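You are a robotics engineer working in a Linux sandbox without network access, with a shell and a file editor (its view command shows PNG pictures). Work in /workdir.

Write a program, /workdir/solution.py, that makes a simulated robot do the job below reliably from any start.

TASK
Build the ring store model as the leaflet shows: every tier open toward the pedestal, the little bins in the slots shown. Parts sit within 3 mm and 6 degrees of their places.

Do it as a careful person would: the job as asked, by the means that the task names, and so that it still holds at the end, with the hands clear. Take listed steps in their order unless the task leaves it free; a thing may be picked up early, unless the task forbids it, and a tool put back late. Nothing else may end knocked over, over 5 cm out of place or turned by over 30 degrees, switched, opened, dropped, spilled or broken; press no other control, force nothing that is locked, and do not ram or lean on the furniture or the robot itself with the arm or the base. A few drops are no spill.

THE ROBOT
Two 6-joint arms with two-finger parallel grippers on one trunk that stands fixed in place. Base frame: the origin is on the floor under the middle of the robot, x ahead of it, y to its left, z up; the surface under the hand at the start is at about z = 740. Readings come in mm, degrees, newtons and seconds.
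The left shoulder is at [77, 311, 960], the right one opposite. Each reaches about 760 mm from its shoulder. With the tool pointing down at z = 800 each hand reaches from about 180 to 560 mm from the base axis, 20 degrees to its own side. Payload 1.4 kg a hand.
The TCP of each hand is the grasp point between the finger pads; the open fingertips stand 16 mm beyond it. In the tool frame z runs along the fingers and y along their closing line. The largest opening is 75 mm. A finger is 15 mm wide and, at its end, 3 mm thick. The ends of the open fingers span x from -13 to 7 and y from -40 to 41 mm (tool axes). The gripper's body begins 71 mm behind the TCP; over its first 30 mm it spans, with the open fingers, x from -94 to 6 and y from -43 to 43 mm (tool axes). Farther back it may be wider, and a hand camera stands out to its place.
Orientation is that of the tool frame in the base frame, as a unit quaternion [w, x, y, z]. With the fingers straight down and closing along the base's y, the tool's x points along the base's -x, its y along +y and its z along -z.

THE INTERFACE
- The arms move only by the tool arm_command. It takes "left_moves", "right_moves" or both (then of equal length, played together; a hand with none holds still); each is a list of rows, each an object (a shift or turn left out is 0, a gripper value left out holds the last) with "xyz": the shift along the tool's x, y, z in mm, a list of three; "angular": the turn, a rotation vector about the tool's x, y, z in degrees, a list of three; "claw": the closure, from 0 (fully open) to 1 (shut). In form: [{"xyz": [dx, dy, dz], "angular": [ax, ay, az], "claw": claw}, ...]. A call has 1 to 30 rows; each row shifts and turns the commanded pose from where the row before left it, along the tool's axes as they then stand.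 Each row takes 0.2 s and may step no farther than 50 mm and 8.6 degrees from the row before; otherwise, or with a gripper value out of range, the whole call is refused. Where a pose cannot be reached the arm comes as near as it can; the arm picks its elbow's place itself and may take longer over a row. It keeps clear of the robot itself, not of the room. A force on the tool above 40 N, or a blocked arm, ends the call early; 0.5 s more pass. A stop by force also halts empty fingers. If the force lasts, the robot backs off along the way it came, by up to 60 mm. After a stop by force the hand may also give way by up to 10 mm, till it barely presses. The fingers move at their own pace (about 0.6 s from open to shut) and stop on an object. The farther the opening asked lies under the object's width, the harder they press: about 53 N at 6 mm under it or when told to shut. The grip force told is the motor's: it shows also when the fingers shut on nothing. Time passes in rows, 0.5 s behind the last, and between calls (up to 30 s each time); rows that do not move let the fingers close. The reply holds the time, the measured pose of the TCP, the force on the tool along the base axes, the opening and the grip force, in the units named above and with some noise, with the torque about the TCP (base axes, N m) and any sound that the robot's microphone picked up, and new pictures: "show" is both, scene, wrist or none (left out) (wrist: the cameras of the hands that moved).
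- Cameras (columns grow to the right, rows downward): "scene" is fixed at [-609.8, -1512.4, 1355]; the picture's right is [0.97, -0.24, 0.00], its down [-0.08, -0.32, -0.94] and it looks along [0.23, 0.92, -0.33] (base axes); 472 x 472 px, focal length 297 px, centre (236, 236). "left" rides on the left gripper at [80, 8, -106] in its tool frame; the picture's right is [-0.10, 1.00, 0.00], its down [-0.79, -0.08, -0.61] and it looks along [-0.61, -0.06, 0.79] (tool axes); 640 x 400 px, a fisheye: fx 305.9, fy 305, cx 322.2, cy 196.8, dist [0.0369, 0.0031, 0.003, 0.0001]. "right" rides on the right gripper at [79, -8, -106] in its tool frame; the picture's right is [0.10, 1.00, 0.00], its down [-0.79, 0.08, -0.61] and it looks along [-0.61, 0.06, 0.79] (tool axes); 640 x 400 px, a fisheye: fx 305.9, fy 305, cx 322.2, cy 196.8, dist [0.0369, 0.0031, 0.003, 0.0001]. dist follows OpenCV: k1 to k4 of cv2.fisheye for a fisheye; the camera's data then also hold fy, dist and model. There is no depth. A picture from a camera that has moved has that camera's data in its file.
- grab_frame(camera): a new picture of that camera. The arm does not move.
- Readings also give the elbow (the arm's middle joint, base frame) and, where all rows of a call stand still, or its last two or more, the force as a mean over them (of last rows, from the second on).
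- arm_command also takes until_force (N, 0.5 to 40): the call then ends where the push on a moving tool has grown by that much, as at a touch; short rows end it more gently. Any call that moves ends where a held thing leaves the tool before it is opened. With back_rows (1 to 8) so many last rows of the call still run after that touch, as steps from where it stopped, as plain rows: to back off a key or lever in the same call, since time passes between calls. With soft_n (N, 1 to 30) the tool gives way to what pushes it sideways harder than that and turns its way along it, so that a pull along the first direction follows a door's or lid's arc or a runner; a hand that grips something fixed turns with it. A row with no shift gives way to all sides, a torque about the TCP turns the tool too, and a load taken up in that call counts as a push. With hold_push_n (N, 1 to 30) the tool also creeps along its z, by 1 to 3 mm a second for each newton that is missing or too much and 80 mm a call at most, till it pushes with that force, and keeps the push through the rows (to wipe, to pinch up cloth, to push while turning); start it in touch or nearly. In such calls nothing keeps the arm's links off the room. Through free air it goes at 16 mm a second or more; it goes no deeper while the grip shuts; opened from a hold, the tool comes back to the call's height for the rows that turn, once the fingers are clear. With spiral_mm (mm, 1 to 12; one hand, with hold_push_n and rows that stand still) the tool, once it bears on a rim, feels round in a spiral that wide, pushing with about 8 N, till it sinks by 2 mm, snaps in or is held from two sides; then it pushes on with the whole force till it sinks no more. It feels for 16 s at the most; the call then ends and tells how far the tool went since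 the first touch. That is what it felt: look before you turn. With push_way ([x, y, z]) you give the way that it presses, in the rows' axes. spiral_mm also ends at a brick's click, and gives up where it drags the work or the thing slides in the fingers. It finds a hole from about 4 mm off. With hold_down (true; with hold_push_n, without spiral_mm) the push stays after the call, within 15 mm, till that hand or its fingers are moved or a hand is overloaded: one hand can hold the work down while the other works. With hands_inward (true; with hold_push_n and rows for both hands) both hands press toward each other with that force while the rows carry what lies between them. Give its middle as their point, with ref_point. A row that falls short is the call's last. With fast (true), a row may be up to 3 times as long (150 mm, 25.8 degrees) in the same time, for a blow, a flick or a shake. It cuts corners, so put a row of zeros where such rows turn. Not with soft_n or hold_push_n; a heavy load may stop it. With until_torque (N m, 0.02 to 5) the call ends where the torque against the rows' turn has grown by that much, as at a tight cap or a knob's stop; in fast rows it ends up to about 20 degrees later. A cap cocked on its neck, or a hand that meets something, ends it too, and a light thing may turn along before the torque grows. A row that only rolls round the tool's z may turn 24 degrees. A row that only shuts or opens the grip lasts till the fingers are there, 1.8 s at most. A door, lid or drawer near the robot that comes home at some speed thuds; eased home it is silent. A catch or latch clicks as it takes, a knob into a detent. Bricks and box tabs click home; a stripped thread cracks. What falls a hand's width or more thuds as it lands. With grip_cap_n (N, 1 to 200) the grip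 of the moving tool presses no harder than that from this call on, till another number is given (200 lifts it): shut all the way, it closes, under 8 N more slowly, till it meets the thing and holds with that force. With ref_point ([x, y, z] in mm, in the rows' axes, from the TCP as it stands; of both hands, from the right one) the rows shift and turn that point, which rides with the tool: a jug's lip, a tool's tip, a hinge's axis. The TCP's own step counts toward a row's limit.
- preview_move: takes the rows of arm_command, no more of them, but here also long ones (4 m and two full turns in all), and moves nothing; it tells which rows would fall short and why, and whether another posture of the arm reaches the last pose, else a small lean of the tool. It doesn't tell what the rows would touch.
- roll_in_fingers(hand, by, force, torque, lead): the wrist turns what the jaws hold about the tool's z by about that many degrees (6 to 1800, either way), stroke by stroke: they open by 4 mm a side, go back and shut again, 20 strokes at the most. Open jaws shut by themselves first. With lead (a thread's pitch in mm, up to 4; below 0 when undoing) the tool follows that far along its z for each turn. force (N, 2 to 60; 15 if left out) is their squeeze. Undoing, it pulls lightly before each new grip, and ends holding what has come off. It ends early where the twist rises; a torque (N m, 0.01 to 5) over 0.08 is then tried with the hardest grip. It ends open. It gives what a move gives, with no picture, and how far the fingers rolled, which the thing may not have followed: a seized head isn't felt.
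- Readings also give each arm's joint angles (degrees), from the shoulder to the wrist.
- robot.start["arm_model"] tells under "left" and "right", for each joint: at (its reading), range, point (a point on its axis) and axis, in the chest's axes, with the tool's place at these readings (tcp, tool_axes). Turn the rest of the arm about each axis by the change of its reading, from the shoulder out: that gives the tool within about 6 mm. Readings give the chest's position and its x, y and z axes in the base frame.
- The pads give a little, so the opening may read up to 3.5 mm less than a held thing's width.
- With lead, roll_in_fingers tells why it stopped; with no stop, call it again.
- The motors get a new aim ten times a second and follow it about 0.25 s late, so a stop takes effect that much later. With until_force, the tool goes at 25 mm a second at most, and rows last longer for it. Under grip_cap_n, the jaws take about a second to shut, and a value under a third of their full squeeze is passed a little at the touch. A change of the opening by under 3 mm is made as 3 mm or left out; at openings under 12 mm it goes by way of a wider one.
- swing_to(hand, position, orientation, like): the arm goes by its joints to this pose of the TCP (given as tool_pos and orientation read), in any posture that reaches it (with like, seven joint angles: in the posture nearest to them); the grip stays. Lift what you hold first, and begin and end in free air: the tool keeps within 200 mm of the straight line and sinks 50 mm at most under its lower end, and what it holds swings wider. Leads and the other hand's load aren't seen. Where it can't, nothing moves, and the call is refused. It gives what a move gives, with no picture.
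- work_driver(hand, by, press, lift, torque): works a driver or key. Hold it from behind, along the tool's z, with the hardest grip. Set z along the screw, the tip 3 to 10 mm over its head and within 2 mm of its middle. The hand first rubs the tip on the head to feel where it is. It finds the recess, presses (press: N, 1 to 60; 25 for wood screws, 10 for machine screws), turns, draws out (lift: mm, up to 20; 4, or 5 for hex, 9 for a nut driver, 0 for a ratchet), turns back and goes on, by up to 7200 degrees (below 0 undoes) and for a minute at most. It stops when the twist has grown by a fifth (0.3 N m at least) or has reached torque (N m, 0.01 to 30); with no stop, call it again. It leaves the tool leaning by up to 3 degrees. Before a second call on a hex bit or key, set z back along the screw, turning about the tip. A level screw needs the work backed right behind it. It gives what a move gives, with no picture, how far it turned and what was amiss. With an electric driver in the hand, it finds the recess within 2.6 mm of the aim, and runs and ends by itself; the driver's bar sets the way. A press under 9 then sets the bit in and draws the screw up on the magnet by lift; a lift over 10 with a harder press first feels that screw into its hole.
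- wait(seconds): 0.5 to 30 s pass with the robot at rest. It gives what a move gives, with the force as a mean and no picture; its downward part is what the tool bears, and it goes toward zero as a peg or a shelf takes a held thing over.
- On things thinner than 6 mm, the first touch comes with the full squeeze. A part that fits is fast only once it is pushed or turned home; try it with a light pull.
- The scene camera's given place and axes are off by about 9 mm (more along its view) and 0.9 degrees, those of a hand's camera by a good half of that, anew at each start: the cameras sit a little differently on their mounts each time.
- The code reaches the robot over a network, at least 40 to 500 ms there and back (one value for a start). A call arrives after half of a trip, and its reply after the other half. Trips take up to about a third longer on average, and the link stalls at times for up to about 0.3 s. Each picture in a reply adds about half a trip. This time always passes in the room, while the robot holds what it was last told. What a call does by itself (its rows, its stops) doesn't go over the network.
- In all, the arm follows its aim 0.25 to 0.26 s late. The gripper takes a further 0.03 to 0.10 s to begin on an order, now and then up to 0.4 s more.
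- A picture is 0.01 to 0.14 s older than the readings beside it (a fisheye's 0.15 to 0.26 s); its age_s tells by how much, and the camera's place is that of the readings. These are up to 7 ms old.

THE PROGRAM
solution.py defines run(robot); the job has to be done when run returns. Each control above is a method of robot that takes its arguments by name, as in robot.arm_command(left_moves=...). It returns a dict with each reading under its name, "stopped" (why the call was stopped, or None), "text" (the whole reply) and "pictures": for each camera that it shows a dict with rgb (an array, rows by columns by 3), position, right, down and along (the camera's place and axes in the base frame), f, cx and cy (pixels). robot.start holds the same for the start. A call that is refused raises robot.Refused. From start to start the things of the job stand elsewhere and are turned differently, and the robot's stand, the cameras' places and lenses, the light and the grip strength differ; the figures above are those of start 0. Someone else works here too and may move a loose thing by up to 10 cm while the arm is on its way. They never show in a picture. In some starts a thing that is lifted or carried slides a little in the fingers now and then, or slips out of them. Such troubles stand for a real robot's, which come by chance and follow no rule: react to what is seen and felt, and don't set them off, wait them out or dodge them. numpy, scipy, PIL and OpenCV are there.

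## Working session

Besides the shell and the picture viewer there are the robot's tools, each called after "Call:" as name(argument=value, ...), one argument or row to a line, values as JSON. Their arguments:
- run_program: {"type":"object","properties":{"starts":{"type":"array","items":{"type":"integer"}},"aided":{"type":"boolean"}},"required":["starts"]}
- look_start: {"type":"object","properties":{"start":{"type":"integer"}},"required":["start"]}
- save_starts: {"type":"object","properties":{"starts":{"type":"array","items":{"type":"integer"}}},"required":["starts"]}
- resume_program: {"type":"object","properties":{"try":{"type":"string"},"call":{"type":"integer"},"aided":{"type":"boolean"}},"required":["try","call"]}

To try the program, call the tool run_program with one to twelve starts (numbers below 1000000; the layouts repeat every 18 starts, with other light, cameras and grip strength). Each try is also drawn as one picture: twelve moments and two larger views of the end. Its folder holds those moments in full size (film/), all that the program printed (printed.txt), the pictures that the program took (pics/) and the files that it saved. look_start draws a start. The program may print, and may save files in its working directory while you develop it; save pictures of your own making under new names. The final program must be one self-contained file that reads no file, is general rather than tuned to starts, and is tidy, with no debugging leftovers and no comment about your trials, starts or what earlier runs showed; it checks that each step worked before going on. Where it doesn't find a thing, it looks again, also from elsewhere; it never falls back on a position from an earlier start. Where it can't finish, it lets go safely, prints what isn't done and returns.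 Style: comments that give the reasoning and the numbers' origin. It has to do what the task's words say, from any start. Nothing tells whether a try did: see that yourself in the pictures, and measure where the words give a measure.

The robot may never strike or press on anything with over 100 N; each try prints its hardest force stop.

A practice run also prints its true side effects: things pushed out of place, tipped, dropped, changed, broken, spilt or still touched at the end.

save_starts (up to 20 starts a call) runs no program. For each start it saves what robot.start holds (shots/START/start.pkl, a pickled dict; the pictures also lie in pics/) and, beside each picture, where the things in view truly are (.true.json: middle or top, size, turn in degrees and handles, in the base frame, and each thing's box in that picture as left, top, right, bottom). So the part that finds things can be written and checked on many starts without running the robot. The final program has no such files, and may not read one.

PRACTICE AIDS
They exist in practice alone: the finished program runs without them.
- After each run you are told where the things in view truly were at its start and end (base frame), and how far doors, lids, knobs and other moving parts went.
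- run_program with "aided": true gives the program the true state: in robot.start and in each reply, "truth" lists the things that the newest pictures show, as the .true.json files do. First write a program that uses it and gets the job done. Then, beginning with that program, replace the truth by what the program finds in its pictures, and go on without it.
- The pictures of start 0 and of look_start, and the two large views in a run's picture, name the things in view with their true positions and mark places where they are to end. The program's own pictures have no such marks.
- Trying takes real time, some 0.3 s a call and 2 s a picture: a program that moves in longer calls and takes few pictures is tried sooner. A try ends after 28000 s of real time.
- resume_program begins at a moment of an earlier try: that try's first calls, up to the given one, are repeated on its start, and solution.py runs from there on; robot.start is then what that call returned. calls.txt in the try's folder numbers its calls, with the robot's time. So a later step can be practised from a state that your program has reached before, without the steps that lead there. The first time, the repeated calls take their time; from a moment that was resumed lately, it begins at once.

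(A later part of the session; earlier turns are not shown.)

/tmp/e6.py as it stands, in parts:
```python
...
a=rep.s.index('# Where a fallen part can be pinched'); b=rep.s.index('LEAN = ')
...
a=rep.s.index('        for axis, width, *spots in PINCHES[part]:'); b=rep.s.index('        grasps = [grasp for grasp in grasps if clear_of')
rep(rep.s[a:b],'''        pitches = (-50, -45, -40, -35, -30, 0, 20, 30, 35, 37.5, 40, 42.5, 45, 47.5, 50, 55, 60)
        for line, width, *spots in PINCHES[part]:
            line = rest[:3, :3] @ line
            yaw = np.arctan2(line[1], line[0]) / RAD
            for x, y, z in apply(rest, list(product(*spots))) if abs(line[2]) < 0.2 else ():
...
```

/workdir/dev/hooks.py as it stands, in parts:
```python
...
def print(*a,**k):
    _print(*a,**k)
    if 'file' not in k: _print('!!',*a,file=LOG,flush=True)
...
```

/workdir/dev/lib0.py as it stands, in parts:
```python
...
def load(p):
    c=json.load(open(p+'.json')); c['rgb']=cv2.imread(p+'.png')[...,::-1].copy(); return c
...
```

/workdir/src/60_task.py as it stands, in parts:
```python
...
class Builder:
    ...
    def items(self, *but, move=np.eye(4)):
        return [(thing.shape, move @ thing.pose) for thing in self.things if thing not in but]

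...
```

```bash
cd /workdir; cat dev/pics.py; cat src/60_task.py
```

```text
import glob,cv2,numpy as np,os,sys
d,a,cnt=sys.argv[1],int(sys.argv[2]),int(sys.argv[3]); sc=float(sys.argv[4]) if len(sys.argv)>4 else .75
fs=sorted(glob.glob(f'/workdir/runs/{d}/pics/*t.png'),key=lambda f:int(os.path.basename(f).split('_')[0]))
sel=[f for f in fs if int(os.path.basename(f).split('_')[0])>=a][:cnt]; print([os.path.basename(f) for f in sel])
ims=[cv2.imread(f)[::-1,::-1] for f in sel]; c=min(3,len(ims)) if sc<1 else 2
while len(ims)%c: ims.append(ims[0]*0)
cv2.imwrite('/workdir/pics/a.png',cv2.resize(np.vstack([np.hstack(ims[i:i+c]) for i in range(0,len(ims),c)]),None,fx=sc,fy=sc,interpolation=cv2.INTER_AREA))


# ---------------------------------------------------------------------------
# The job
# ---------------------------------------------------------------------------

# Hand poses as arguments of polar(). Between them, the two arms' survey poses show all of the table
# that is in reach, and they vary each joint enough to tell its errors from the others'.
PARK = (-50, 300, 1000, 5, 0)
SURVEY = np.array([(-50, 300, 930, 0, 35), (0, 240, 930, 0, 0), (50, 280, 930, 0, -10), (62, 400, 930, 5, -40),
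                   (48, 450, 900, 5, -70), (38, 480, 940, 15, 0), (30, 440, 900, 0, 65), (15, 390, 940, 5, 20),
                   (0, 500, 950, 20, 10), (-22, 420, 940, 8, 40)])
SURVEY_CHANGES = np.array([(0, 0, 0, 0, 0), (6, -30, 35, 0, -20), (-6, -15, 20, 5, 20)])      # for further rounds
TABLE_LOW, TABLE_HIGH = (170, -760), (820, 650)

# For each kind: the squeeze (N) that holds it unharmed; the height over its seat at which it is lined up without
# touching anything; the height at which it has to be in line, as its pegs take hold; and the distance aside within
# which it can only be down if they are in its holes, whatever the picture reads: a wide foot would rest on them.
Handling = namedtuple("Handling", "squeeze clear catch astray")
HANDLING = {"tier": Handling(20, 11, 4, 4), "bin": Handling(8, 44, 16, 4), "beam": Handling(25, 14, 4, 4),
            "sign": Handling(15, 11, 4, 7), "pedestal": Handling(15, 14, 7, 7), "figure": Handling(15, 13, 6, 7)}
PLAY = 1.2          # mm that a part may be out of line and still slide home
PLACED = 1.6        # mm that a bin should stand aside at most: the task allows 3, and the measure can be 1 off
JOLT = 0.6          # mm less than that along its rails, where no post stops it if a later part jolts the tower
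PRESS = 3.5         # mm commanded past a seat; the arm gives 1.3 N a mm, so this presses with about 5 N
SLIDE = 20.0        # mm that a part may slide down in the fingers before it leaves them
SEATED = 2.6        # a part that is home reads under 2 mm high all round, one that rests on a peg 3.5 mm or more
CLOSE = 1.3         # a close picture must match this many times better than a distant one


def faintest(kind):
    """The least match of a part that is held or has just been let go; a sheen can wash out the blue of a bin."""
    return LOOKS[kind].least * (0.7 if kind == "bin" else 1)


def feet_of(kind):
    return SHAPES[kind].corners[SHAPES[kind].corners[:, 2] < 0.1]


class Offset:
    """How far a part is off a goal: the mean `shift` and `height` of its underside, and the most of either."""

    def __init__(self, kind, goal, pose):
        E = inverse(goal) @ pose
        E = E @ rot(2, wrap(yaw_of(E), SYMMETRY.get(kind, 360)) - yaw_of(E))
        moved = apply(E, feet_of(kind)) - feet_of(kind)
        self.shift, self.height = goal[:2, :2] @ moved[:, :2].mean(0), moved[:, 2].mean()
        self.aside, self.highest = np.linalg.norm(moved[:, :2], axis=1).max(), moved[:, 2].max()
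        self.distance, self.turn = np.linalg.norm(self.shift), np.linalg.norm(to_vector(E)[3:])
        self.lengthwise = abs(moved[:, 1].mean())

    def suits_bin(self, grace):
        return max(self.distance, self.lengthwise + JOLT) < PLACED + grace


class Fitting:
    """Sets a held part into its place. Each picture shows both it and the model, so the arm's errors cancel."""

    def __init__(self, builder, arm, place):
        self.builder, self.arm, self.place, self.site = builder, arm, place, np.eye(4)
        self.kind, self.handling = arm.load.kind, HANDLING[arm.load.kind]
        if arm.may_dangle:
            # Hanging down, it would sweep the towers over; so it comes round them and is checked beside them first.
            near_side = np.sign(apply(inverse(place), (arm.shoulder + arm.hand[:3, 3]) / 2)[1])
            builder.check_load(self.hover(place @ shift(0, 110 * near_side, 0)), builder.items(arm.load))
        self.measure(self.hover(place))

    def hover(self, place):
        """Takes a picture from so high that the part is clear even if it has slid or swung on the way."""
        arm = self.arm
        droop = -apply(inverse(arm.held) @ arm.swung(), feet_of(self.kind))[:, 2].min()
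        return self.builder.hover(arm, place @ inverse(arm.held), min(self.handling.clear + 20, 50) + max(SLIDE, droop))

    def goal(self, aside, height):
        return shift(*aside, height) @ self.site @ self.place

    def measure(self, picture):
        builder, arm = self.builder, self.arm
        builder.check_load(picture, builder.items(arm.load, move=self.site))
        self.site = builder.sight_site(picture, self.place, [(arm.load.shape, picture.hand @ arm.held)], self.site)
        return Offset(self.kind, self.site @ self.place, picture.hand @ arm.held)

    def line_up(self, hand, rise, within):
        self.arm.line_up(hand, rise, within, apply(self.arm.held, feet_of(self.kind)))
        return self.measure(self.arm.command([self.arm.aim], look=True))

    def onto_pegs(self):
        """Pegs do not guide a part that is out of line, so it only goes down when the picture says that it will fit."""
        arm, (_, clear, catch, astray) = self.arm, self.handling
        misses = waits = 0
        for attempt in range(20):
            # In case the pictures mislead, each miss moves the aim on along a sunflower's spiral.
            aside = 0.5 * np.sqrt(misses) * rot(2, 137.5 * misses)[:2, 0]
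            q = arm.sunk(arm.joints_for(self.goal(aside, catch) @ inverse(arm.held)), catch - clear)
            off = self.line_up(arm.hand_at(q), 14 if attempt else 20, 0.8 * PLAY)
            landing = arm.hand_at(arm.sunk(arm.links, off.height - catch)) @ arm.held
            if Offset(self.kind, self.goal(aside, catch), landing).aside > PLAY * (1.1 + waits / 6):
                waits += 1
                continue
            off = self.measure(arm.sink(off.height + PRESS, look=True))
            if off.highest > SEATED and off.aside < 2 * PLAY:       # in line, but friction has taken up the press
                off = self.measure(arm.sink(min(off.height, 4) + PRESS / 2, look=True))
            # A view can overstate the height; after several misses, the look from above has to decide.
            if off.highest < SEATED + min(misses, 5) / 4 and off.aside < astray:
                return True
            misses, waits = misses + 1, 0
            arm.follow([arm.sunk(arm.links, off.height - clear - 10)], 4)
        return False

    def into_tier(self):
        """A bin comes straight down between the posts; it is checked while its rim is still above them."""
        arm, (_, clear, catch, _) = self.arm, self.handling
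        aside = np.zeros(2)
        for attempt in range(12):
            above = self.line_up(self.goal(aside, clear) @ inverse(arm.held), 14, PLAY)
            if np.linalg.norm(above.shift - aside) > 2 * PLAY * (1 + attempt / 6):
                continue
            off = self.measure(arm.lower(above.height - catch, look=True))
            if off.suits_bin(attempt / 7):
                # A pressed bin jumps aside when let go. With its rim past the posts' tops, 8 mm up, it can drop.
                off = self.measure(arm.lower(off.height + 0.5, look=True))
                if off.highest < 6 and off.suits_bin(attempt / 7):
                    return True
            aside += 0.6 * (above.shift - off.shift - aside)        # the next try allows for its drift on the way down
            arm.lift(clear + 10 - off.height)
        return False


@contextmanager
def mending(*worse):
    """Reports a setback, and goes on after the block."""
    try:
        yield
    except (Setback, *worse) as setback:
        print(f"Setback: {setback}.")


class Builder:
    """Builds the model; `things` is all that is known to be on the table, the base first."""

    def __init__(self, robot):
        self.arms = [Arm(robot, name) for name in SIDES]
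        self.things, self.steps = [], []
        self.base = self.planner = None

    def items(self, *but, move=np.eye(4)):
        return [(thing.shape, move @ thing.pose) for thing in self.things if thing not in but]

    def count(self, part):
        return sum(thing.part == part for thing in self.things)

    # --- Moving about ---

    def travel(self, arm, q, **options):
        """Takes an arm, with what it holds, to these joint readings; the other one first gets out of the way."""
        for other in self.arms:
            if other is not arm:
                self.park(other)
        return self.go(arm, q, **options)

    def go(self, arm, q, opening=None, look=False):
        balls = hand_balls(round(arm.width if opening is None else opening))
        if arm.load:
            holds = np.array([arm.held, arm.held @ shift(0, 0, -SLIDE / 2), arm.swung()])
            points = apply(holds, arm.load.shape.points[::len(arm.load.shape.points) // 60]).reshape(-1, 3)
            balls = np.vstack([balls, np.c_[points, np.full((len(points), 2), 3)]])
        room = Room([thing for thing in self.things if thing is not arm.load])
        return arm.follow(route(arm, q, balls, room), opening=opening, look=look)

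    def park(self, arm):
        q = arm.joints_for(polar(arm.side, *PARK))
        if np.abs(arm.q - q).max() > 10:
            self.go(arm, q)

    def hover(self, arm, hand, height, **options):
        """Goes to a height over a hand pose and takes a picture."""
        return self.travel(arm, arm.column(hand, height, 4)[-1], look=True, **options)

    # --- Looking ---

    def look_round(self, change):
        pictures = []
        for arm in self.arms:
            for pose in SURVEY + change:
                with mending():
                    pictures.append(arm.follow([arm.joints_for(polar(arm.side, *pose))], look=True))
            arm.follow([arm.joints_for(polar(arm.side, *PARK))])
        return pictures

    def survey(self):
        """Calibrates the arms on the base, reads the bin plan and finds the parts."""
        for arm in self.arms:
            arm.anchor(arm.joints_for(polar(arm.side, *PARK)))
        pictures, sightings = [], []
        for change in SURVEY_CHANGES:
            new = self.look_round(change)
            pictures += new
            fingers = min(calibrate_eye(arm, [p for p in pictures if p.arm is arm]) for arm in self.arms)
            sightings += filter(None, map(sight_base, new))
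            plan = read_bin_plan(sightings)
            seen = min(sum(sighting.picture.arm is arm for sighting in sightings) for arm in self.arms)
            if fingers > 0.55 and seen > 1 and plan is not None:
                break
        else:
            raise Failed("the cameras do not show the base with its bin plan")
        self.base = Thing("base", levelled(max(sightings, key=lambda s: s.count).pose, PLATE_Z), sightings)
        self.things.append(self.base)
        calibrate(self.arms, self.things, pictures)
        self.steps = leaflet_steps(plan)
        y = self.base.pose[1, 3]
        self.things += find("leaflet", 1, pictures, self.things, (540, y - 120), (900, y + 120))
        self.take_stock(sum(self.steps, []), pictures)

    def take_stock(self, places, pictures):
        """Finds a part for each place. The coloured ones come first: once known, they cannot be taken for grey ones."""
        needed = {kind: sum(place.kind == kind for place in places)
                  for kind in ("bin", "beam", "figure", "tier", "sign", "pedestal")}
        mirages = []
        for wider in (0, 20, 20):       # a faint part only turns up among many guesses
            old = len(self.things)
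            for kind, count in needed.items():
                if lacking := count - self.count(kind):
                    found = find(kind, count + wider, pictures, self.things + mirages, TABLE_LOW, TABLE_HIGH)
                    self.things += found[:lacking]
            if len(self.things) > old:
                calibrate(self.arms, self.things, pictures)
            self.planner = Planner(self.arms, self.things, [Thing(p.kind, self.base.pose @ p.pose) for p in places])
            # From afar, clutter can pass for a part; the one that is missed in its stead would be in the way.
            for thing in self.things[old:]:
                doubtful = len(thing.sightings) < 3 or thing.match < 1.5 * LOOKS[thing.kind].least
                if doubtful and not self.confirm(thing):
                    self.things.remove(thing)
                    mirages.append(thing)
        for kind, count in needed.items():
            while self.count(kind) < count and self.seek(kind):
                pass

    def pictures_of(self, point, count, **options):
        for arm, q in self.planner.views(point, count, **options):
            with mending():
                yield self.travel(arm, q, opening=OPEN, look=True)

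    def confirm(self, thing):
        """Whether a close look, from one side or another, shows a thing where it is thought to be."""
        with mending():
            return any(self.sight(picture, thing, 8) for picture in self.pictures_of(thing.pose[:3, 3], 3))
        return True

    def seek(self, part, near=None):
        """Looks all over the table for one more part; first `near` the point where it was lost, if it was."""
        points = [(point, 3) for point in grid((300, -600), (660, 600), 170, TABLE_Z)]
        if near is not None:
            points = [(np.r_[near[:2], TABLE_Z], 4)] + sorted(points, key=lambda p: np.linalg.norm(p[0] - near))
        for point, count in points:
            pictures = list(self.pictures_of(point, count))
            for spot in hot_spots(part, pictures, self.things, point):
                # From above, a part is easily taken for one that lies another way; slanting views tell them apart.
                if thing := fit_freely(part, pictures, self.things, spot):
                    slanting = self.pictures_of(thing.pose[:3, 3], 3, distance=130, pitch=30)
                    thing = fit_freely(part, [*pictures, *slanting], self.things, thing.pose[:3, 3])
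                if thing and len(thing.sightings) > 1 and thing.match > CLOSE * LOOKS[thing.kind].least:
                    if part == "beam":
                        tell_underside(thing)
                    self.things.append(thing)
                    return thing
        return None

    def seek_base(self):
        """Looks for the base again; whatever stands on it has moved along."""
        built = [thing for thing in self.things if thing.place]
        items = [(thing.shape, inverse(self.base.pose) @ thing.pose) for thing in built]
        sightings = [sight_base(picture, items) for picture in self.pictures_of(self.base.pose[:3, 3], 4, distance=230)]
        if best := max(filter(None, sightings), key=lambda sighting: sighting.count, default=None):
            move = levelled(best.pose, PLATE_Z) @ inverse(self.base.pose)
            for thing in [self.base] + built + self.planner.model:
                thing.pose = move @ thing.pose
        self.base.lost = False

    def sight(self, picture, thing, off):
        """Corrects a loose thing's pose from a close picture, if that shows it within `off` mm of where it was."""
        # A wide search can be led off by a like part nearby, so a narrow one competes.
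        tries = [(0, 2.5), (0, off)] + [(180, off)] * (thing.kind == "tier" and off > 5)
        fits = [(Sighting(picture, thing.kind, thing.pose @ rot(2, turn), self.items(thing), span), turn)
                for turn, span in tries]
        best, turn = max(fits, key=lambda fit: fit[0].match)
        # A part that is still thought to be there after a setback may just be faint against the table.
        if best.match < (1 if thing.failed else CLOSE) * LOOKS[thing.kind].least:
            return False
        thing.pose = best.pose
        if turn:
            raise Setback("a tier stands the other way round")
        return True

    def expect(self, picture, thing, off):
        thing.lost = not self.sight(picture, thing, off)
        if thing.lost:
            raise Setback(f"a {thing.part} is not where it was")

    def sight_load(self, picture, others):
        """Corrects the held part's pose in the hand, where it may have slid. Returns whether it shows."""
        arm, hand = picture.arm, picture.hand
        kind, shape = arm.load.kind, arm.load.shape

        def fitted(pose, trust):
            pose = track(picture, [(shape, pose)], others, hand, (2, 1, 2, 0.7, 2, 0.7), (3, 2, 2)).move @ pose
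            return trust * match(picture, kind, pose, others), pose

        # Fit upon fit can creep along the line of sight, so the earlier ones compete as the start.
        arm.holds.append(arm.held)
        start = max(arm.holds[::1 + len(arm.holds) // 6] + [arm.held],
                    key=lambda held: match(picture, kind, hand @ held, others))
        fits = [fitted(hand @ start, 1.05)]
        slid = [shift(x, 0, z) @ start for z, x in product((0, SLIDE / 2, SLIDE), (0, SLIDE / 2, -SLIDE / 2))]
        for n, held in enumerate(slid[:1] + [arm.swung(share) for share in (0.4, 0.7, 1)] + slid[1:]):
            pose = hand @ held
            move = search(picture, [(shape, pose)], others, hand, (6, 2, 6, 0, 9, 0), (1, 1, 1, 1, 1.5, 1))[0]
            fits.append(fitted(move @ pose, 0.9 if n else 1))
            best, pose = max(fits, key=lambda fit: fit[0])
            if best > CLOSE * LOOKS[kind].least:
                break
        if best > faintest(kind):
            arm.held = inverse(hand) @ pose
        return best > faintest(kind)

    def sight_site(self, picture, goal, others, site=np.eye(4)):
        """How the model as built so far lies in this picture, as a move from where it is thought to be."""
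        def built(move):
            return [(thing.shape, move @ thing.pose) for thing in self.things if thing.place or thing is self.base]

        fits = []
        for span in (6, 15):
            spans, steps = (span, span, 2 * (span // 3), 0, 0, 0), (1.2, 1.2, 2, 1, 1, 1)
            move = search(picture, built(site), others, site @ goal, spans, steps)[0] @ site
            move = track(picture, built(move), others, move @ goal, (3, 3, 3, 0.5, 0.5, 0.5), (4, 3, 2)).move @ move
            fits.append((Edges(picture, built(move), others).match("grey"), move))
            if fits[-1][0] > 0.45:
                break
        # Right fits match by 0.43 or more, those that are far off by under 0.2.
        best, move = max(fits, key=lambda fit: fit[0])
        if best < 0.33:
            self.base.lost = True
            raise Setback("the model does not show where it was")
        return move

    # --- Picking and placing ---

    def pick(self, arm, thing, grasp):
        allowance = np.zeros(3)
        for attempt in range(4):
            self.expect(self.hover(arm, thing.pose @ grasp.pick, HOVER, opening=grasp.entry), thing, 8)
            goal = shift(*allowance) @ thing.pose @ grasp.pick
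            arm.line_up(raised(goal, LOW_HOVER), HOVER - LOW_HOVER, 1.5)
            picture = arm.lower((arm.hand - goal)[2, 3], look=True)
            self.sight(picture, thing, 4)       # from down here, a neighbour may hide the part
            miss = (thing.pose @ grasp.pick - picture.hand)[:3, 3]
            if np.linalg.norm(miss) < 4 + attempt / 2:
                break
            allowance = (allowance + miss / 2).clip(-3, 3)      # part of a miss comes again the next time
        else:
            raise Setback(f"the fingers do not get round the {thing.part}")
        arm.grip(grasp.aim, grip_cap_n=HANDLING[thing.part].squeeze)
        # The pads give by up to 3.5 mm; a bin's walls meet tapered fingers wider apart the less deep they stand.
        if abs(arm.width - grasp.width) > (4.2 if thing.kind == thing.part and not grasp.aim else 7):
            arm.grip(grasp.entry)
            raise Setback(f"the fingers did not get hold of the {thing.part}")
        # Closing fingers centre the part between them, and turn it into line.
        arm.load, arm.grasp, arm.holds = thing, grasp, []
        arm.held = inverse(picture.hand) @ thing.pose @ grasp.pick @ inverse(grasp.hand)
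        arm.held[1, 3] = inverse(grasp.hand)[1, 3]
        arm.lift(25)
        self.check_grip(arm)

    def check_grip(self, arm):
        """Fingers that have got to their aim are empty."""
        if abs(arm.width - arm.grasp.aim) < 1.3:
            thing, arm.load = arm.load, None
            thing.pose, thing.lost = levelled(arm.hand @ arm.held, TABLE_Z), True
            raise Setback(f"the {thing.part} has slipped out of the fingers")

    def check_load(self, picture, others):
        self.check_grip(picture.arm)
        if not self.sight_load(picture, others):
            raise Setback(f"the {picture.arm.load.part} does not show in the fingers")

    def release(self, arm):
        """Lets go, and looks at the part from above."""
        # With the press taken off the shoulder, the hand does not drop when the fingers open.
        arm.command([arm.aim - SHOULDER * (arm.aim - arm.q - arm.sag)])
        arm.load.pose, arm.load = arm.hand @ arm.held, None
        arm.grip(arm.grasp.entry)
        if abs(arm.hand[2, 1]) > 0.5:       # the lower finger has to be drawn out from under the part
            arm.follow([arm.joints_for(arm.hand @ shift(0, 0, -35))], 8)
        return arm.lift(45, look=True)

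    def set_down(self, arm, spot):
        thing = arm.load
        picture = self.hover(arm, spot @ inverse(arm.held), 30 + SLIDE)
        self.check_grip(arm)
        self.sight_load(picture, self.items(thing))
        droop = 0
        if (spot @ inverse(arm.held) @ arm.eye)[2, 3] < TABLE_Z + 22:
            # The part has swung so far that the camera would be down before it is level; the table turns it back.
            arm.held, droop = arm.holds[0], SLIDE
        arm.line_up(raised(spot, 10 + droop) @ inverse(arm.held), 30 - droop, 3)
        arm.lower((arm.hand @ arm.held - spot)[2, 3] + PRESS)
        picture = self.release(arm)
        thing.pose = levelled(thing.pose, TABLE_Z)
        self.expect(picture, thing, 10)

    def sits(self, picture, thing, goal, site, tries):
        """Whether a part that has been let go sits in its place; if it does not, its pose is corrected."""
        site = self.sight_site(picture, goal, [thing.item], site)
        place, others = site @ goal, self.items(thing, move=site)
        sighting = Sighting(picture, thing.kind, place, others, 5)
        thing.lost = sighting.match < faintest(thing.kind)
        if thing.lost:
            raise Setback(f"the {thing.kind} is not where it was put")
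        off = Offset(thing.kind, place, sighting.pose)
        # From up here, heights are less sure than with the part in the fingers, the small bin's least of all.
        down = off.highest < (5 if thing.kind == "bin" else SEATED + 0.6)
        good = down and off.distance < HANDLING[thing.kind].astray and off.turn < 4
        if good and thing.kind == "bin":
            # No pegs hold a bin. Now that it is known to stand on the rails, the picture tells twice as well where.
            pose = place @ levelled(inverse(place) @ sighting.pose, 0)
            pose = track(picture, [(thing.shape, pose)], others, pose, (3, 3, 0.3, 0.2, 0.2, 4), (5, 3, 2)).move @ pose
            good = Offset(thing.kind, place, pose).suits_bin(0.3 * (tries - 1))
        thing.pose = goal if good else inverse(site) @ sighting.pose
        return good

    def carry(self, move):
        arm, thing = move.arm, move.thing
        turn = RESTS[thing.kind].pose @ inverse(RESTS[move.kind].pose)
        self.pick(arm, thing, move.grasp)
        arm.held, arm.origin, thing.kind = arm.held @ turn, thing.pose @ turn, move.kind
        if move.place is None:
            thing.failed, thing.moves = [], thing.moves + 1
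            return self.set_down(arm, move.goal)
        for tries in (1, 2, 3):
            fitting = Fitting(self, arm, move.goal)
            if not (fitting.into_tier() if thing.kind == "bin" else fitting.onto_pegs()):
                break
            if self.sits(self.release(arm), thing, move.goal, fitting.site, tries):
                thing.place = move.place
                return
            self.pick(arm, thing, move.grasp)
        self.planner.misfits.append(move)
        raise Setback(f"the {move.place} does not go home")

    def empty(self, arm):
        """Takes a hand clear, and sets down on the table what it holds."""
        for _ in range(4):
            with mending():
                arm.lift(HOVER / 2)
                if self.base.lost:
                    self.seek_base()
                if arm.load:
                    self.check_grip(arm)
                    self.set_down(arm, self.planner.refuge(arm))
                return
        raise Failed(f"the {arm.name} hand does not get clear")

    def attempt(self, move):
        """Carries out a move. After a setback the hand is empty again and all is where it is thought to be."""
        with mending():
            return self.carry(move)
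        move.thing.failed.append((move.arm, move.grasp))
        # A thing that keeps going wrong may not be what it seemed.
        move.thing.lost |= len(move.thing.failed) % 2 == 0
        self.empty(move.arm)
        self.find_lost()

    def find_lost(self):
        for thing in [thing for thing in self.things if thing.lost]:
            near, thing.lost = thing.pose[:3, 3], False
            # Where a thing has gone wrong again and again, clutter may have passed for it. Is there another?
            if len(thing.failed) == 4 and self.seek(thing.part, near):
                self.things.remove(thing)
            elif near[2] < PLATE_Z - 4 or not self.confirm(thing):      # a search would miss it up on the model
                self.things.remove(thing)
                found = self.seek(thing.part, near)
                if not found:
                    raise Failed(f"a {thing.part} is nowhere to be found on the table")
                if gap(found.pose, thing.pose) < 20:
                    found.failed = thing.failed

    def missing(self, places):
        return [place for place in places if not any(thing.place == place.name for thing in self.things)]

    def next_move(self, part, places):
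        """A fallen part is stood up at once, before the growing model can get in the way."""
        loose = [thing for thing in self.things if thing.loose]
        for thing in loose:
            if thing.kind != thing.part and (move := self.planner.righting(thing)).cost < np.inf:
                return move
        standing = [thing for thing in loose if thing.kind == part]
        goals = {place.name: self.base.pose @ place.pose for place in places}
        if standing and (move := self.planner.building(standing, goals)).cost < np.inf:
            return move
        return None

    def build(self):
        for _ in range(6):
            if move := self.planner.rescue():
                self.attempt(move)
            else:
                break
        for step in filter(None, self.steps):
            part = step[0].kind
            for _ in range(12 + 4 * len(step)):
                if not self.missing(step):
                    break
                if move := self.next_move(part, self.missing(step)):
                    self.attempt(move)
                elif not self.seek(part):
                    raise Failed(f"there is no {part} that a hand can take and set in")
            if self.missing(step):
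                raise Failed(f"a {part} could not be set in")
        for arm in self.arms:
            self.park(arm)

    def let_go(self):
        """Leaves the hands empty and clear; a part that has no better place is lowered till it touches."""
        for arm in self.arms:
            with mending(Failed):
                self.empty(arm)
            with mending():
                if arm.load:
                    arm.follow(arm.column(arm.hand, TABLE_Z - (arm.hand @ arm.held)[2, 3], 8)[1:], 8, until_force=12)
            with mending():
                if arm.load:
                    self.release(arm)
                self.park(arm)


def run(robot):
    builder = Builder(robot)
    try:
        builder.survey()
        builder.build()
    except (Failed, Setback, robot.Refused) as trouble:
        print(f"Stopped: {trouble}.")
        with mending(robot.Refused):
            builder.let_go()
    missing = [place.name for step in builder.steps for place in builder.missing(step)]
    if builder.steps and not missing:
        print("The ring store is built.")
    else:
        print(f"Not done: {', '.join(missing) or 'the whole model'}.")
```

```bash
cd /workdir; cat src/40_arm.py
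```

```text
# ---------------------------------------------------------------------------
# The arms
# ---------------------------------------------------------------------------

# Link lengths and joint ranges are those of robot.start["arm_model"]; its third joint is fixed.
SIDES = {"left": 1, "right": -1}
UPPER_ARM, FOREARM, FOREARM_BEND = 264.0, np.hypot(245, 60), np.arctan2(60, 245) / RAD
JOINT_LOW = np.array([-148, -88, 2, -88, 2, -118.0])
JOINT_HIGH = np.array([173, 118, 175, 88, 178, 118.0])
LEAST_BEND = 11     # degrees; the elbow is only stretched so far where nothing else reaches
WRIST_TO_TCP = np.array([44, 0, 166.3])
# The cameras' given places and axes on the hands, as shift and rotation vector.
CAMERA_MOUNTS = {"left": from_vector([79.39, 8.05, -106.06, -28.47, -31.33, 91.73]),
                 "right": from_vector([79.48, -7.88, -107.52, -30.59, -27.7, 81.06])}
OPEN = 75.0
# Degrees by which friction keeps each joint behind its command (measured in free air).
FRICTION_LAG = np.array([0.3, 1.2, 0.75, 0.65, 0.57, 0.6])
RUN_IN = np.array([0.6, 1.2, 1.2, 1.2, 0.8, 0.8])       # degrees of travel after which a joint slides steadily
SHOULDER = np.eye(6)[1]
PADS = shift(-2, 0, 8)      # about the middle of where the pads touch a part
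SWING = 28.0                # degrees that a part held 30 mm or more off its middle may swing down in the fingers
HAND_BODY = Shape([box(-102, 13, -63, 63, -95, -54)], spacing=50)      # covers all that the hand hides of a picture


def arm_frames(side, q):
    """Poses of the upper arm and of the tool at these joint angles (or at each of a stack)."""
    q = np.moveaxis(q, -1, 0)
    shoulder = shift(60, 300 * side, 960) @ rot(2, -side * q[0]) @ shift(20, 0, 0) @ rot(1, q[1])
    elbow = shoulder @ shift(0, 0, UPPER_ARM) @ rot(1, q[2] - 90)
    wrist = elbow @ shift(245, 0, 60) @ rot(1, q[3])
    flange = wrist @ shift(74, 0, 0) @ rot(2, side * (q[4] - 90)) @ rot(0, -side * q[5]) @ rot(1, 90)
    return shoulder, flange @ shift(*WRIST_TO_TCP)


def tool_pose(side, q):
    return arm_frames(side, q)[1]


def joint_angles(side, T):
    """Joint angles (elbow up) for one tool pose or a stack of them; NaN out of reach."""
    R = T[..., :3, :3]
    x, y, z = np.moveaxis(T[..., :3, 3] - R @ WRIST_TO_TCP - [60, 300 * side, 960], -1, 0)
    turn = np.arctan2(y, x)
    c, s = np.cos(turn), np.sin(turn)

    def in_arm_plane(v):
        return c * v[..., 0] + s * v[..., 1], c * v[..., 1] - s * v[..., 0], v[..., 2]

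    (zx, zy, zz), (_, yy, _), (_, xy, _) = (in_arm_plane(R[..., :, k]) for k in (2, 1, 0))
    dip, swing, roll = np.arctan2(-zz, zx), np.arcsin(np.clip(zy, -1, 1)), np.arctan2(xy, yy)
    out, up = np.hypot(x, y) - 20 - 74 * np.cos(dip), z + 74 * np.sin(dip)
    span = np.hypot(out, up)
    with np.errstate(invalid="ignore"):
        elbow = np.arccos((UPPER_ARM ** 2 + FOREARM ** 2 - span ** 2) / (2 * UPPER_ARM * FOREARM))
        rise = np.arccos((UPPER_ARM ** 2 + span ** 2 - FOREARM ** 2) / (2 * UPPER_ARM * span))
    q1, q2 = 90 - (np.arctan2(up, out) + rise) / RAD, 180 - elbow / RAD + FOREARM_BEND
    return np.stack([-side * turn / RAD, q1, q2, dip / RAD - q1 - q2 + 90, 90 + side * swing / RAD,
                     -side * roll / RAD], -1)


def joint_room(q, bend=20):
    """Degrees left to the nearest joint limit; the stretched elbow counts as one, `bend` degrees early."""
    room = np.minimum(q - JOINT_LOW, JOINT_HIGH - q).min(-1)
    return np.nan_to_num(np.minimum(room, q[..., 2] - FOREARM_BEND - bend), nan=-99)


def hand_down(yaw, pitch=0.0, roll=0.0):
    """Fingers down, the camera on the side opposite to yaw; a pitch swings the camera down."""
    return rot(2, yaw) @ rot(1, -pitch) @ rot(0, roll) @ rot(1, 180)


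class Setback(Exception):
    """A step went wrong in a way that another try may mend."""


class Failed(Exception):
    """The job cannot be finished."""


class Arm:
    """One arm, with a model of where its hand truly is.

    `errors` holds the joints' zero offsets (6), the share of a joint's lag behind
    its command that the link lags again (6), the camera's mount (6) and the
    shoulder's seat (6). `eye` is the camera's pose as seen from the fingers.
    """

    def __init__(self, robot, name):
        self.robot, self.name, self.side = robot, name, SIDES[name]
        self.shoulder = np.array([60, 300 * self.side, 960])
        self.errors = np.zeros(24)
        self.eye = CAMERA_MOUNTS[name]
        self.sag = np.zeros(6)      # the part of each joint's lag that is the same both ways
        self.doubt = 4.0            # the variance of that, relative to a single reading's
        self.way = np.ones(6)       # the direction in which each joint ended the last run-in
        self.load = self.grasp = self.held = None       # the thing in the fingers, and its pose in the hand's frame
        self.holds = []             # that pose as it has been seen so far
        self.origin = None          # where on the table that thing came from
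        self.read(robot.start)
        self.aim, self.anchored = self.q.copy(), False

    def read(self, reply):
        # Joint angles come in tenths of a degree; the tool's place, in tenths of a mm, refines them.
        q = np.delete(np.array(reply[self.name + "_joint angles"], float), 2)
        place = tool_pose(self.side, q)[:3, 3]
        J = np.array([tool_pose(self.side, q + 0.01 * e)[:3, 3] - place for e in np.eye(6)]).T / 0.01
        miss = reply[self.name + "_tool_pos"] - place
        self.q = q + J.T @ np.linalg.solve(J @ J.T + 4 * np.eye(3), miss)
        self.width = reply[self.name + "_gripper_width"]
        self.force = np.array(reply[self.name + "_contact_force"])
        self.reply = reply

    def seat(self, errors):
        middle = shift(*self.shoulder - 40 * UP)
        return middle @ from_vector(errors[18:]) @ inverse(middle)

    def camera_pose(self, q, lag, errors):
        tool = tool_pose(self.side, q + errors[:6] + errors[6:12] * lag)
        return self.seat(errors) @ tool @ CAMERA_MOUNTS[self.name] @ from_vector(errors[12:18])

    def hand_at(self, q):
        return self.camera_pose(q, 0, self.errors) @ inverse(self.eye)

    @property
    def links(self):
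        """The joint readings that would put the links where they are if no joint lagged."""
        return self.q + self.errors[6:12] * (self.aim - self.q)

    @property
    def hand(self):
        return self.hand_at(self.links)

    @property
    def lever(self):
        """The arm (mm) by which the held part's weight turns it about the closing line."""
        return np.cross(apply(inverse(PADS) @ self.held, self.load.shape.centre), -self.hand[2, :3])[1]

    @property
    def may_dangle(self):
        """The beam, held off its middle, swings right down if the grip gives at all."""
        return self.load is not None and self.load.part == "beam" and abs(self.lever) > 25

    def swung(self, share=1.0):
        """The held part's pose in the hand if its weight were to turn it about the pads."""
        return PADS @ rot(1, share * SWING * np.clip(self.lever / 30, -1, 1)) @ inverse(PADS) @ self.held

    def joints_for(self, hand):
        """Readings at which the hand truly has this pose (or each of a stack)."""
        mount = CAMERA_MOUNTS[self.name] @ from_vector(self.errors[12:18])
        tool = inverse(self.seat(self.errors)) @ hand @ self.eye @ inverse(mount)
        return joint_angles(self.side, tool) - self.errors[:6]

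    def command(self, aims, opening=None, look=False, **options):
        """Sends the arm through these joint aims, a row each; `look` takes a picture at the end."""
        aims = self.split(np.clip(aims, JOINT_LOW + 0.2, JOINT_HIGH - 0.2))
        rows, last = [], tool_pose(self.side, self.aim)
        for aim in aims:
            pose = tool_pose(self.side, aim)
            step = to_vector(inverse(last) @ pose)
            rows.append({"xyz": step[:3].tolist(), "angular": step[3:].tolist()})
            last = pose
        if opening is not None:
            rows[0]["claw"] = float(np.clip(1 - opening / OPEN, 0, 1))
        # A picture is up to 0.26 s old, so the arm first stands still for two rows.
        rows += [{"xyz": [0, 0, 0]}] * 2 * look
        for i in range(0, len(rows), 30):
            if look and i + 30 >= len(rows):
                options["show"] = "wrist"
            self.read(self.robot.arm_command(**{self.name + "_moves": rows[i:i + 30]}, **options))
            if self.reply["stopped"] or "out of reach" in self.reply["text"]:
                why = self.reply["stopped"] or "a pose was out of reach"
                self.aim, self.anchored = self.q.copy(), False
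                self.anchor(self.aim)
                raise Setback(f"the {self.name} arm fell short: {why}")
        self.aim = aims[-1]
        picture = Picture(self) if look else None
        if not self.anchored:
            self.anchor(self.aim)
        return picture

    def anchor(self, q):
        """Rows count from the commanded pose, which is not known at the start or after a stop; a swing sets it.

        Right next to the robot's body a swing is refused; then it has to wait till the arm has come away.
        """
        T = tool_pose(self.side, q)
        x, y, z, w = Rotation.from_matrix(T[:3, :3]).as_quat()
        with suppress(self.robot.Refused):
            self.read(self.robot.swing_to(hand=self.name, position=T[:3, 3].tolist(), orientation=[w, x, y, z],
                                          like=np.insert(self.q, 2, 0).tolist()))
            self.aim, self.anchored = q.copy(), True

    def grip(self, opening, **options):
        return self.command([self.aim], opening, **options)

    def lead(self, way):
        """How far ahead of each link its joint must be commanded to keep it moving this way."""
        return (self.sag + way * FRICTION_LAG) * (1 - self.errors[6:12])

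    def leading(self, path, pace):
        """Aims along a path of joint readings at `pace` mm a row, each joint's command leading by its lag."""
        aims, q, aim = [], self.links, self.aim
        for goal in path:
            step = np.abs(goal - q)
            reach = np.linalg.norm(tool_pose(self.side, goal)[:3, 3] - tool_pose(self.side, q)[:3, 3])
            count = int(np.ceil(max(reach / pace, step.sum() / (0.25 * pace + 1), step.max() / (0.12 * pace + 1), 1)))
            lead = np.where(step > 0.03, self.lead(np.sign(goal - q)), aim - q)
            aims += [q + (goal - q) * (k + 1) / count + lead for k in range(count)]
            q, aim = goal, aims[-1]
        return aims

    def follow(self, path, pace=40.0, **options):
        if not np.isfinite(path).all():
            raise Setback(f"the {self.name} arm does not reach there")
        self.doubt += np.abs(path[-1] - self.q).max() / 8       # the sag changes with the posture
        return self.command(self.leading(path, pace), **options)

    def split(self, aims):
        """Adds aims wherever a row would pass the limits of 50 mm and 8.6 degrees."""
        out, last = [], self.aim
        for aim in aims:
            step = to_vector(inverse(tool_pose(self.side, last)) @ tool_pose(self.side, aim))
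            count = int(max(np.linalg.norm(step[:3]) / 46, np.linalg.norm(step[3:]) / 8)) + 1
            out += [last + (aim - last) * (k + 1) / count for k in range(count)]
            last = aim
        return out

    def sunk(self, q, depth):
        """Joint readings at which the shoulder alone has taken the hand down by so many mm."""
        return q + SHOULDER * depth / (self.hand_at(q) - self.hand_at(q + SHOULDER))[2, 3]

    def column(self, hand, rise, step):
        """Joint readings from a hand pose straight up; where the arm's reach ends, the shoulder alone goes on."""
        heights, step = np.linspace(0, rise, int(np.ceil(abs(rise) / step)) + 1, retstep=True)
        path = self.joints_for(np.array([raised(hand, height) for height in heights]))
        if joint_room(path[0], LEAST_BEND) < -8:
            raise Setback(f"the {self.name} arm does not reach there")
        straight = np.logical_and.accumulate(joint_room(path) > 0).sum()
        for i in range(max(straight, 1), len(path)):
            path[i] = self.sunk(path[i - 1], -step)
        return path

    def lift(self, rise, **options):
        return self.follow(self.column(self.hand, rise, 8)[1:], 8, **options)

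    def run_in(self, goal, rise):
        """Comes down to a pose from `rise` mm above it.

        Friction makes a joint's resting place depend on the side it came from, so every
        joint is first taken back far enough to arrive the way it will go on further down.
        """
        path = self.column(goal, rise, 4)[::-1]
        travel = path[-1] - path[0]
        onward = np.nan_to_num(self.joints_for(raised(goal, -30)) - path[-1])
        self.way = np.where(np.abs(onward) > 0.25, np.sign(onward), self.way)
        self.way[1] = 1     # the shoulder always arrives sinking, so that going back lifts the hand
        back = self.way * np.maximum(RUN_IN - self.way * travel, 0)
        path -= back * np.linspace(1, -0.5, len(path)).clip(0)[:, None]
        aims = self.leading([path[0]], 15.0)[:-1] + [path[0] + self.lead(-self.way)] * 2
        aims += list(path + self.lead(self.way))
        self.command(aims + aims[-1:] * 4)      # the joints creep on for about a second
        # They also stick and slip, so that one reading of their lag counts only in part.
        gain = self.doubt / (self.doubt + 1)
        self.sag += gain * (self.aim - self.q - self.sag - self.way * FRICTION_LAG)
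        self.doubt = gain + 0.12

    def line_up(self, goal, rise, within, points=np.zeros((1, 3))):
        """Runs in to a pose in free air until the readings put these points of the hand within so many mm sideways."""
        for attempt in range(10):
            self.run_in(goal, 14 if attempt else rise)
            high = self.hand[2, 3] - goal[2, 3]
            misses = apply(self.hand_at(self.sunk(self.links, high)), points) - apply(goal, points)
            if np.linalg.norm(misses[:, :2], axis=1).max() < within * (1 + attempt / 10) and abs(high) < 4:
                return

    def go_on(self, step, rows, **options):
        """Moves the joints on from a run-in. They keep their lead, so those that stand still are not jolted."""
        return self.command([self.aim + step * (k + 1) / rows for k in range(rows)], **options)

    def lower(self, depth, **options):
        """Goes straight down from a run-in, as nearly as the shoulder can without turning back."""
        step = self.joints_for(raised(self.hand, -depth)) - self.links
        step[1] = max(step[1], 0)
        step *= depth / (self.hand - self.hand_at(self.links + step))[2, 3]
        return self.go_on(step, int(depth / 5) + 1, **options)

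    def sink(self, depth, **options):
        """Goes down from a run-in by the shoulder alone: along an arc, but one that friction cannot alter."""
        return self.go_on(self.sunk(self.links, depth) - self.links, int(depth / 3) + 1, **options)
```

```bash
cd /workdir; python - <<'E'
import cv2,numpy as np,json
fs=['036_right','039_left','043_left','044_left','045_left','047_left','051_right','056_left','060_left']
ims=[]
for f in fs:
    im=cv2.imread(f'runs/066_start126/pics/{f}.png'); im=cv2.resize(im,(480,300)); cv2.putText(im,f,(5,20),0,.7,(0,255,255),2); ims.append(im)
    j=json.load(open(f'runs/066_start126/pics/{f}.json')); print(f,{k:(np.round(v,2).tolist() if not isinstance(v,str) else v) for k,v in j.items() if k in('position','along','right','age_s','t')})
cv2.imwrite('pics/a.png',np.vstack([np.hstack(ims[i:i+3]) for i in range(0,9,3)]))
E
```

```text
036_right {'position': [261.0, -518.4, 1008.0], 'right': [-0.17, 0.99, -0.01], 'along': [0.63, 0.1, -0.77], 'age_s': 0.18}
039_left {'position': [277.6, 533.8, 1012.5], 'right': [0.93, 0.37, -0.07], 'along': [0.17, -0.58, -0.79], 'age_s': 0.19}
043_left {'position': [501.1, 321.5, 1006.8], 'right': [-0.92, -0.38, 0.11], 'along': [-0.31, 0.54, -0.78], 'age_s': 0.16}
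044_left {'position': [467.8, 451.3, 1005.1], 'right': [-0.73, -0.68, 0.09], 'along': [-0.48, 0.42, -0.77], 'age_s': 0.17}
045_left {'position': [440.2, 397.4, 882.8], 'right': [0.09, 0.99, 0.1], 'along': [0.97, -0.07, -0.23], 'age_s': 0.16}
047_left {'position': [332.2, 426.0, 1011.3], 'right': [1.0, 0.03, -0.08], 'along': [-0.04, -0.61, -0.79], 'age_s': 0.19}
051_right {'position': [443.4, -421.3, 1006.0], 'right': [-1.0, 0.0, -0.03], 'along': [0.02, 0.64, -0.77], 'age_s': 0.19}
056_left {'position': [212.9, 180.9, 907.1], 'right': [-0.68, 0.72, 0.13], 'along': [0.54, 0.61, -0.57], 'age_s': 0.18}
060_left {'position': [216.5, 180.0, 846.8], 'right': [-0.68, 0.72, 0.14], 'along': [0.54, 0.62, -0.56], 'age_s': 0.18}
```

View /workdir/pics/a.png

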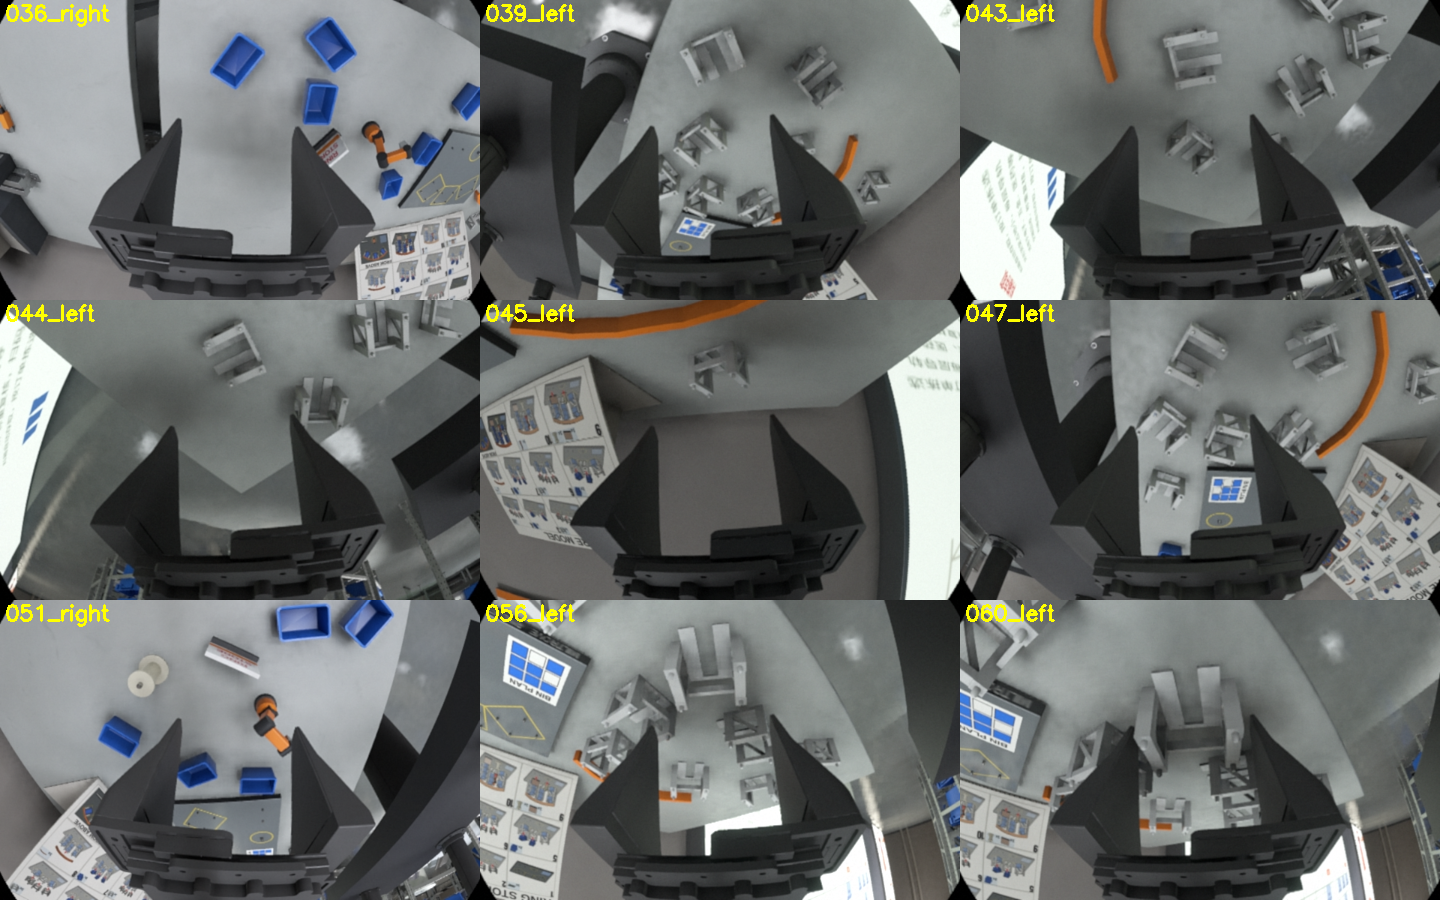

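```bash
cd /workdir; python - <<'E'
import cv2,numpy as np,json
fs=['060_left','064_left','068_left','071_left','072_left','074_left']
ims=[]
for f in fs:
    im=cv2.imread(f'runs/066_start126/pics/{f}.png'); im=cv2.resize(im,(480,300)); cv2.putText(im,f,(5,20),0,.7,(0,255,255),2); ims.append(im)
    j=json.load(open(f'runs/066_start126/pics/{f}.json')); print(f,j.keys(),{k:(np.round(v,2).tolist() if not isinstance(v,str) else v) for k,v in j.items() if k in('position','along','right','age_s','t')})
cv2.imwrite('pics/a.png',np.vstack([np.hstack(ims[i:i+3]) for i in range(0,6,3)]))
E
ls runs/066_start126/film; ls dev; cat dev/mkres.sh
```

```text
060_left dict_keys(['position', 'right', 'down', 'along', 'f', 'cx', 'cy', 'fy', 'dist', 'model', 'age_s']) {'position': [216.5, 180.0, 846.8], 'right': [-0.68, 0.72, 0.14], 'along': [0.54, 0.62, -0.56], 'age_s': 0.18}
064_left dict_keys(['position', 'right', 'down', 'along', 'f', 'cx', 'cy', 'fy', 'dist', 'model', 'age_s']) {'position': [240.3, 170.9, 928.4], 'right': [-0.65, 0.75, 0.12], 'along': [0.58, 0.6, -0.55], 'age_s': 0.16}
068_left dict_keys(['position', 'right', 'down', 'along', 'f', 'cx', 'cy', 'fy', 'dist', 'model', 'age_s']) {'position': [360.8, 310.7, 1013.8], 'right': [0.95, -0.31, -0.07], 'along': [-0.24, -0.55, -0.8], 'age_s': 0.16}
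071_left dict_keys(['position', 'right', 'down', 'along', 'f', 'cx', 'cy', 'fy', 'dist', 'model', 'age_s']) {'position': [309.7, 179.9, 1010.7], 'right': [-0.95, 0.3, 0.1], 'along': [0.11, 0.59, -0.8], 'age_s': 0.18}
072_left dict_keys(['position', 'right', 'down', 'along', 'f', 'cx', 'cy', 'fy', 'dist', 'model', 'age_s']) {'position': [276.8, 279.5, 1021.5], 'right': [0.47, 0.88, -0.01], 'along': [0.48, -0.27, -0.83], 'age_s': 0.18}
074_left dict_keys(['position', 'right', 'down', 'along', 'f', 'cx', 'cy', 'fy', 'dist', 'model', 'age_s']) {'position': [319.8, 236.4, 1018.1], 'right': [-0.92, -0.38, 0.02], 'along': [-0.18, 0.37, -0.91], 'age_s': 0.19}
00_0s.png
01_38s.png
02_63s.png
03_145s.png
04_215s.png
05_326s.png
06_436s.png
07_629s.png
08_892s.png
09_1185s.png
10_1322s.png
11_1502s.png
asl.py
base_find.py
beam1.py
beam2.py
beam3.py
beamx.py
binchk.py
binerr.py
binview.py
cal3.py
cases.py
chaos.py
desc.py
dev.py
draw.py
drop.py
ends.py
eye2.py
fallen.py
far.py
fing0.py
fit3.py
fitbase.py
fitfing.py
fitparts.py
fitparts2.py
fittier.py
fric.py
good1.py
good2.py
heights.py
hooks.py
inhand.py
keep.pkl
kinfit.py
lastfirst.py
lastpics.py
lay0.pkl
lay10.pkl
lay11.pkl
lay12.pkl
lay13.pkl
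lay17.pkl
lay2.pkl
lay4.pkl
lay9.pkl
lib0.py
log6.pkl
log7.pkl
log8.pkl
lookat.py
mkres.sh
near.py
noise.py
nudge.py
off.py
old.py
ph.py
pics.py
pnp6.pkl
reach.py
rect.py
rect2.py
rep.py
replay.py
resurvey.py
rim.py
showc.py
st.pkl
stat.py
stick.py
stub.py
sum.sh
surv.py
teye.py
tfind.py
tplan.py
tr.py
tr2.py
tright.py
truthchk.py
tsite.py
updown.py
vis0.py
why.py
why2.py
x3.pkl
#!/bin/bash
# usage: mkres.sh TRY CALL [then-expression]
cat > /workdir/solution.py <<EOT
exec(open('/workdir/dev/hooks.py').read())
${4}
def run(robot): dev_run(robot, resume='/workdir/runs/$1/st/$2.pkl', then=${3:-None})
EOT
```

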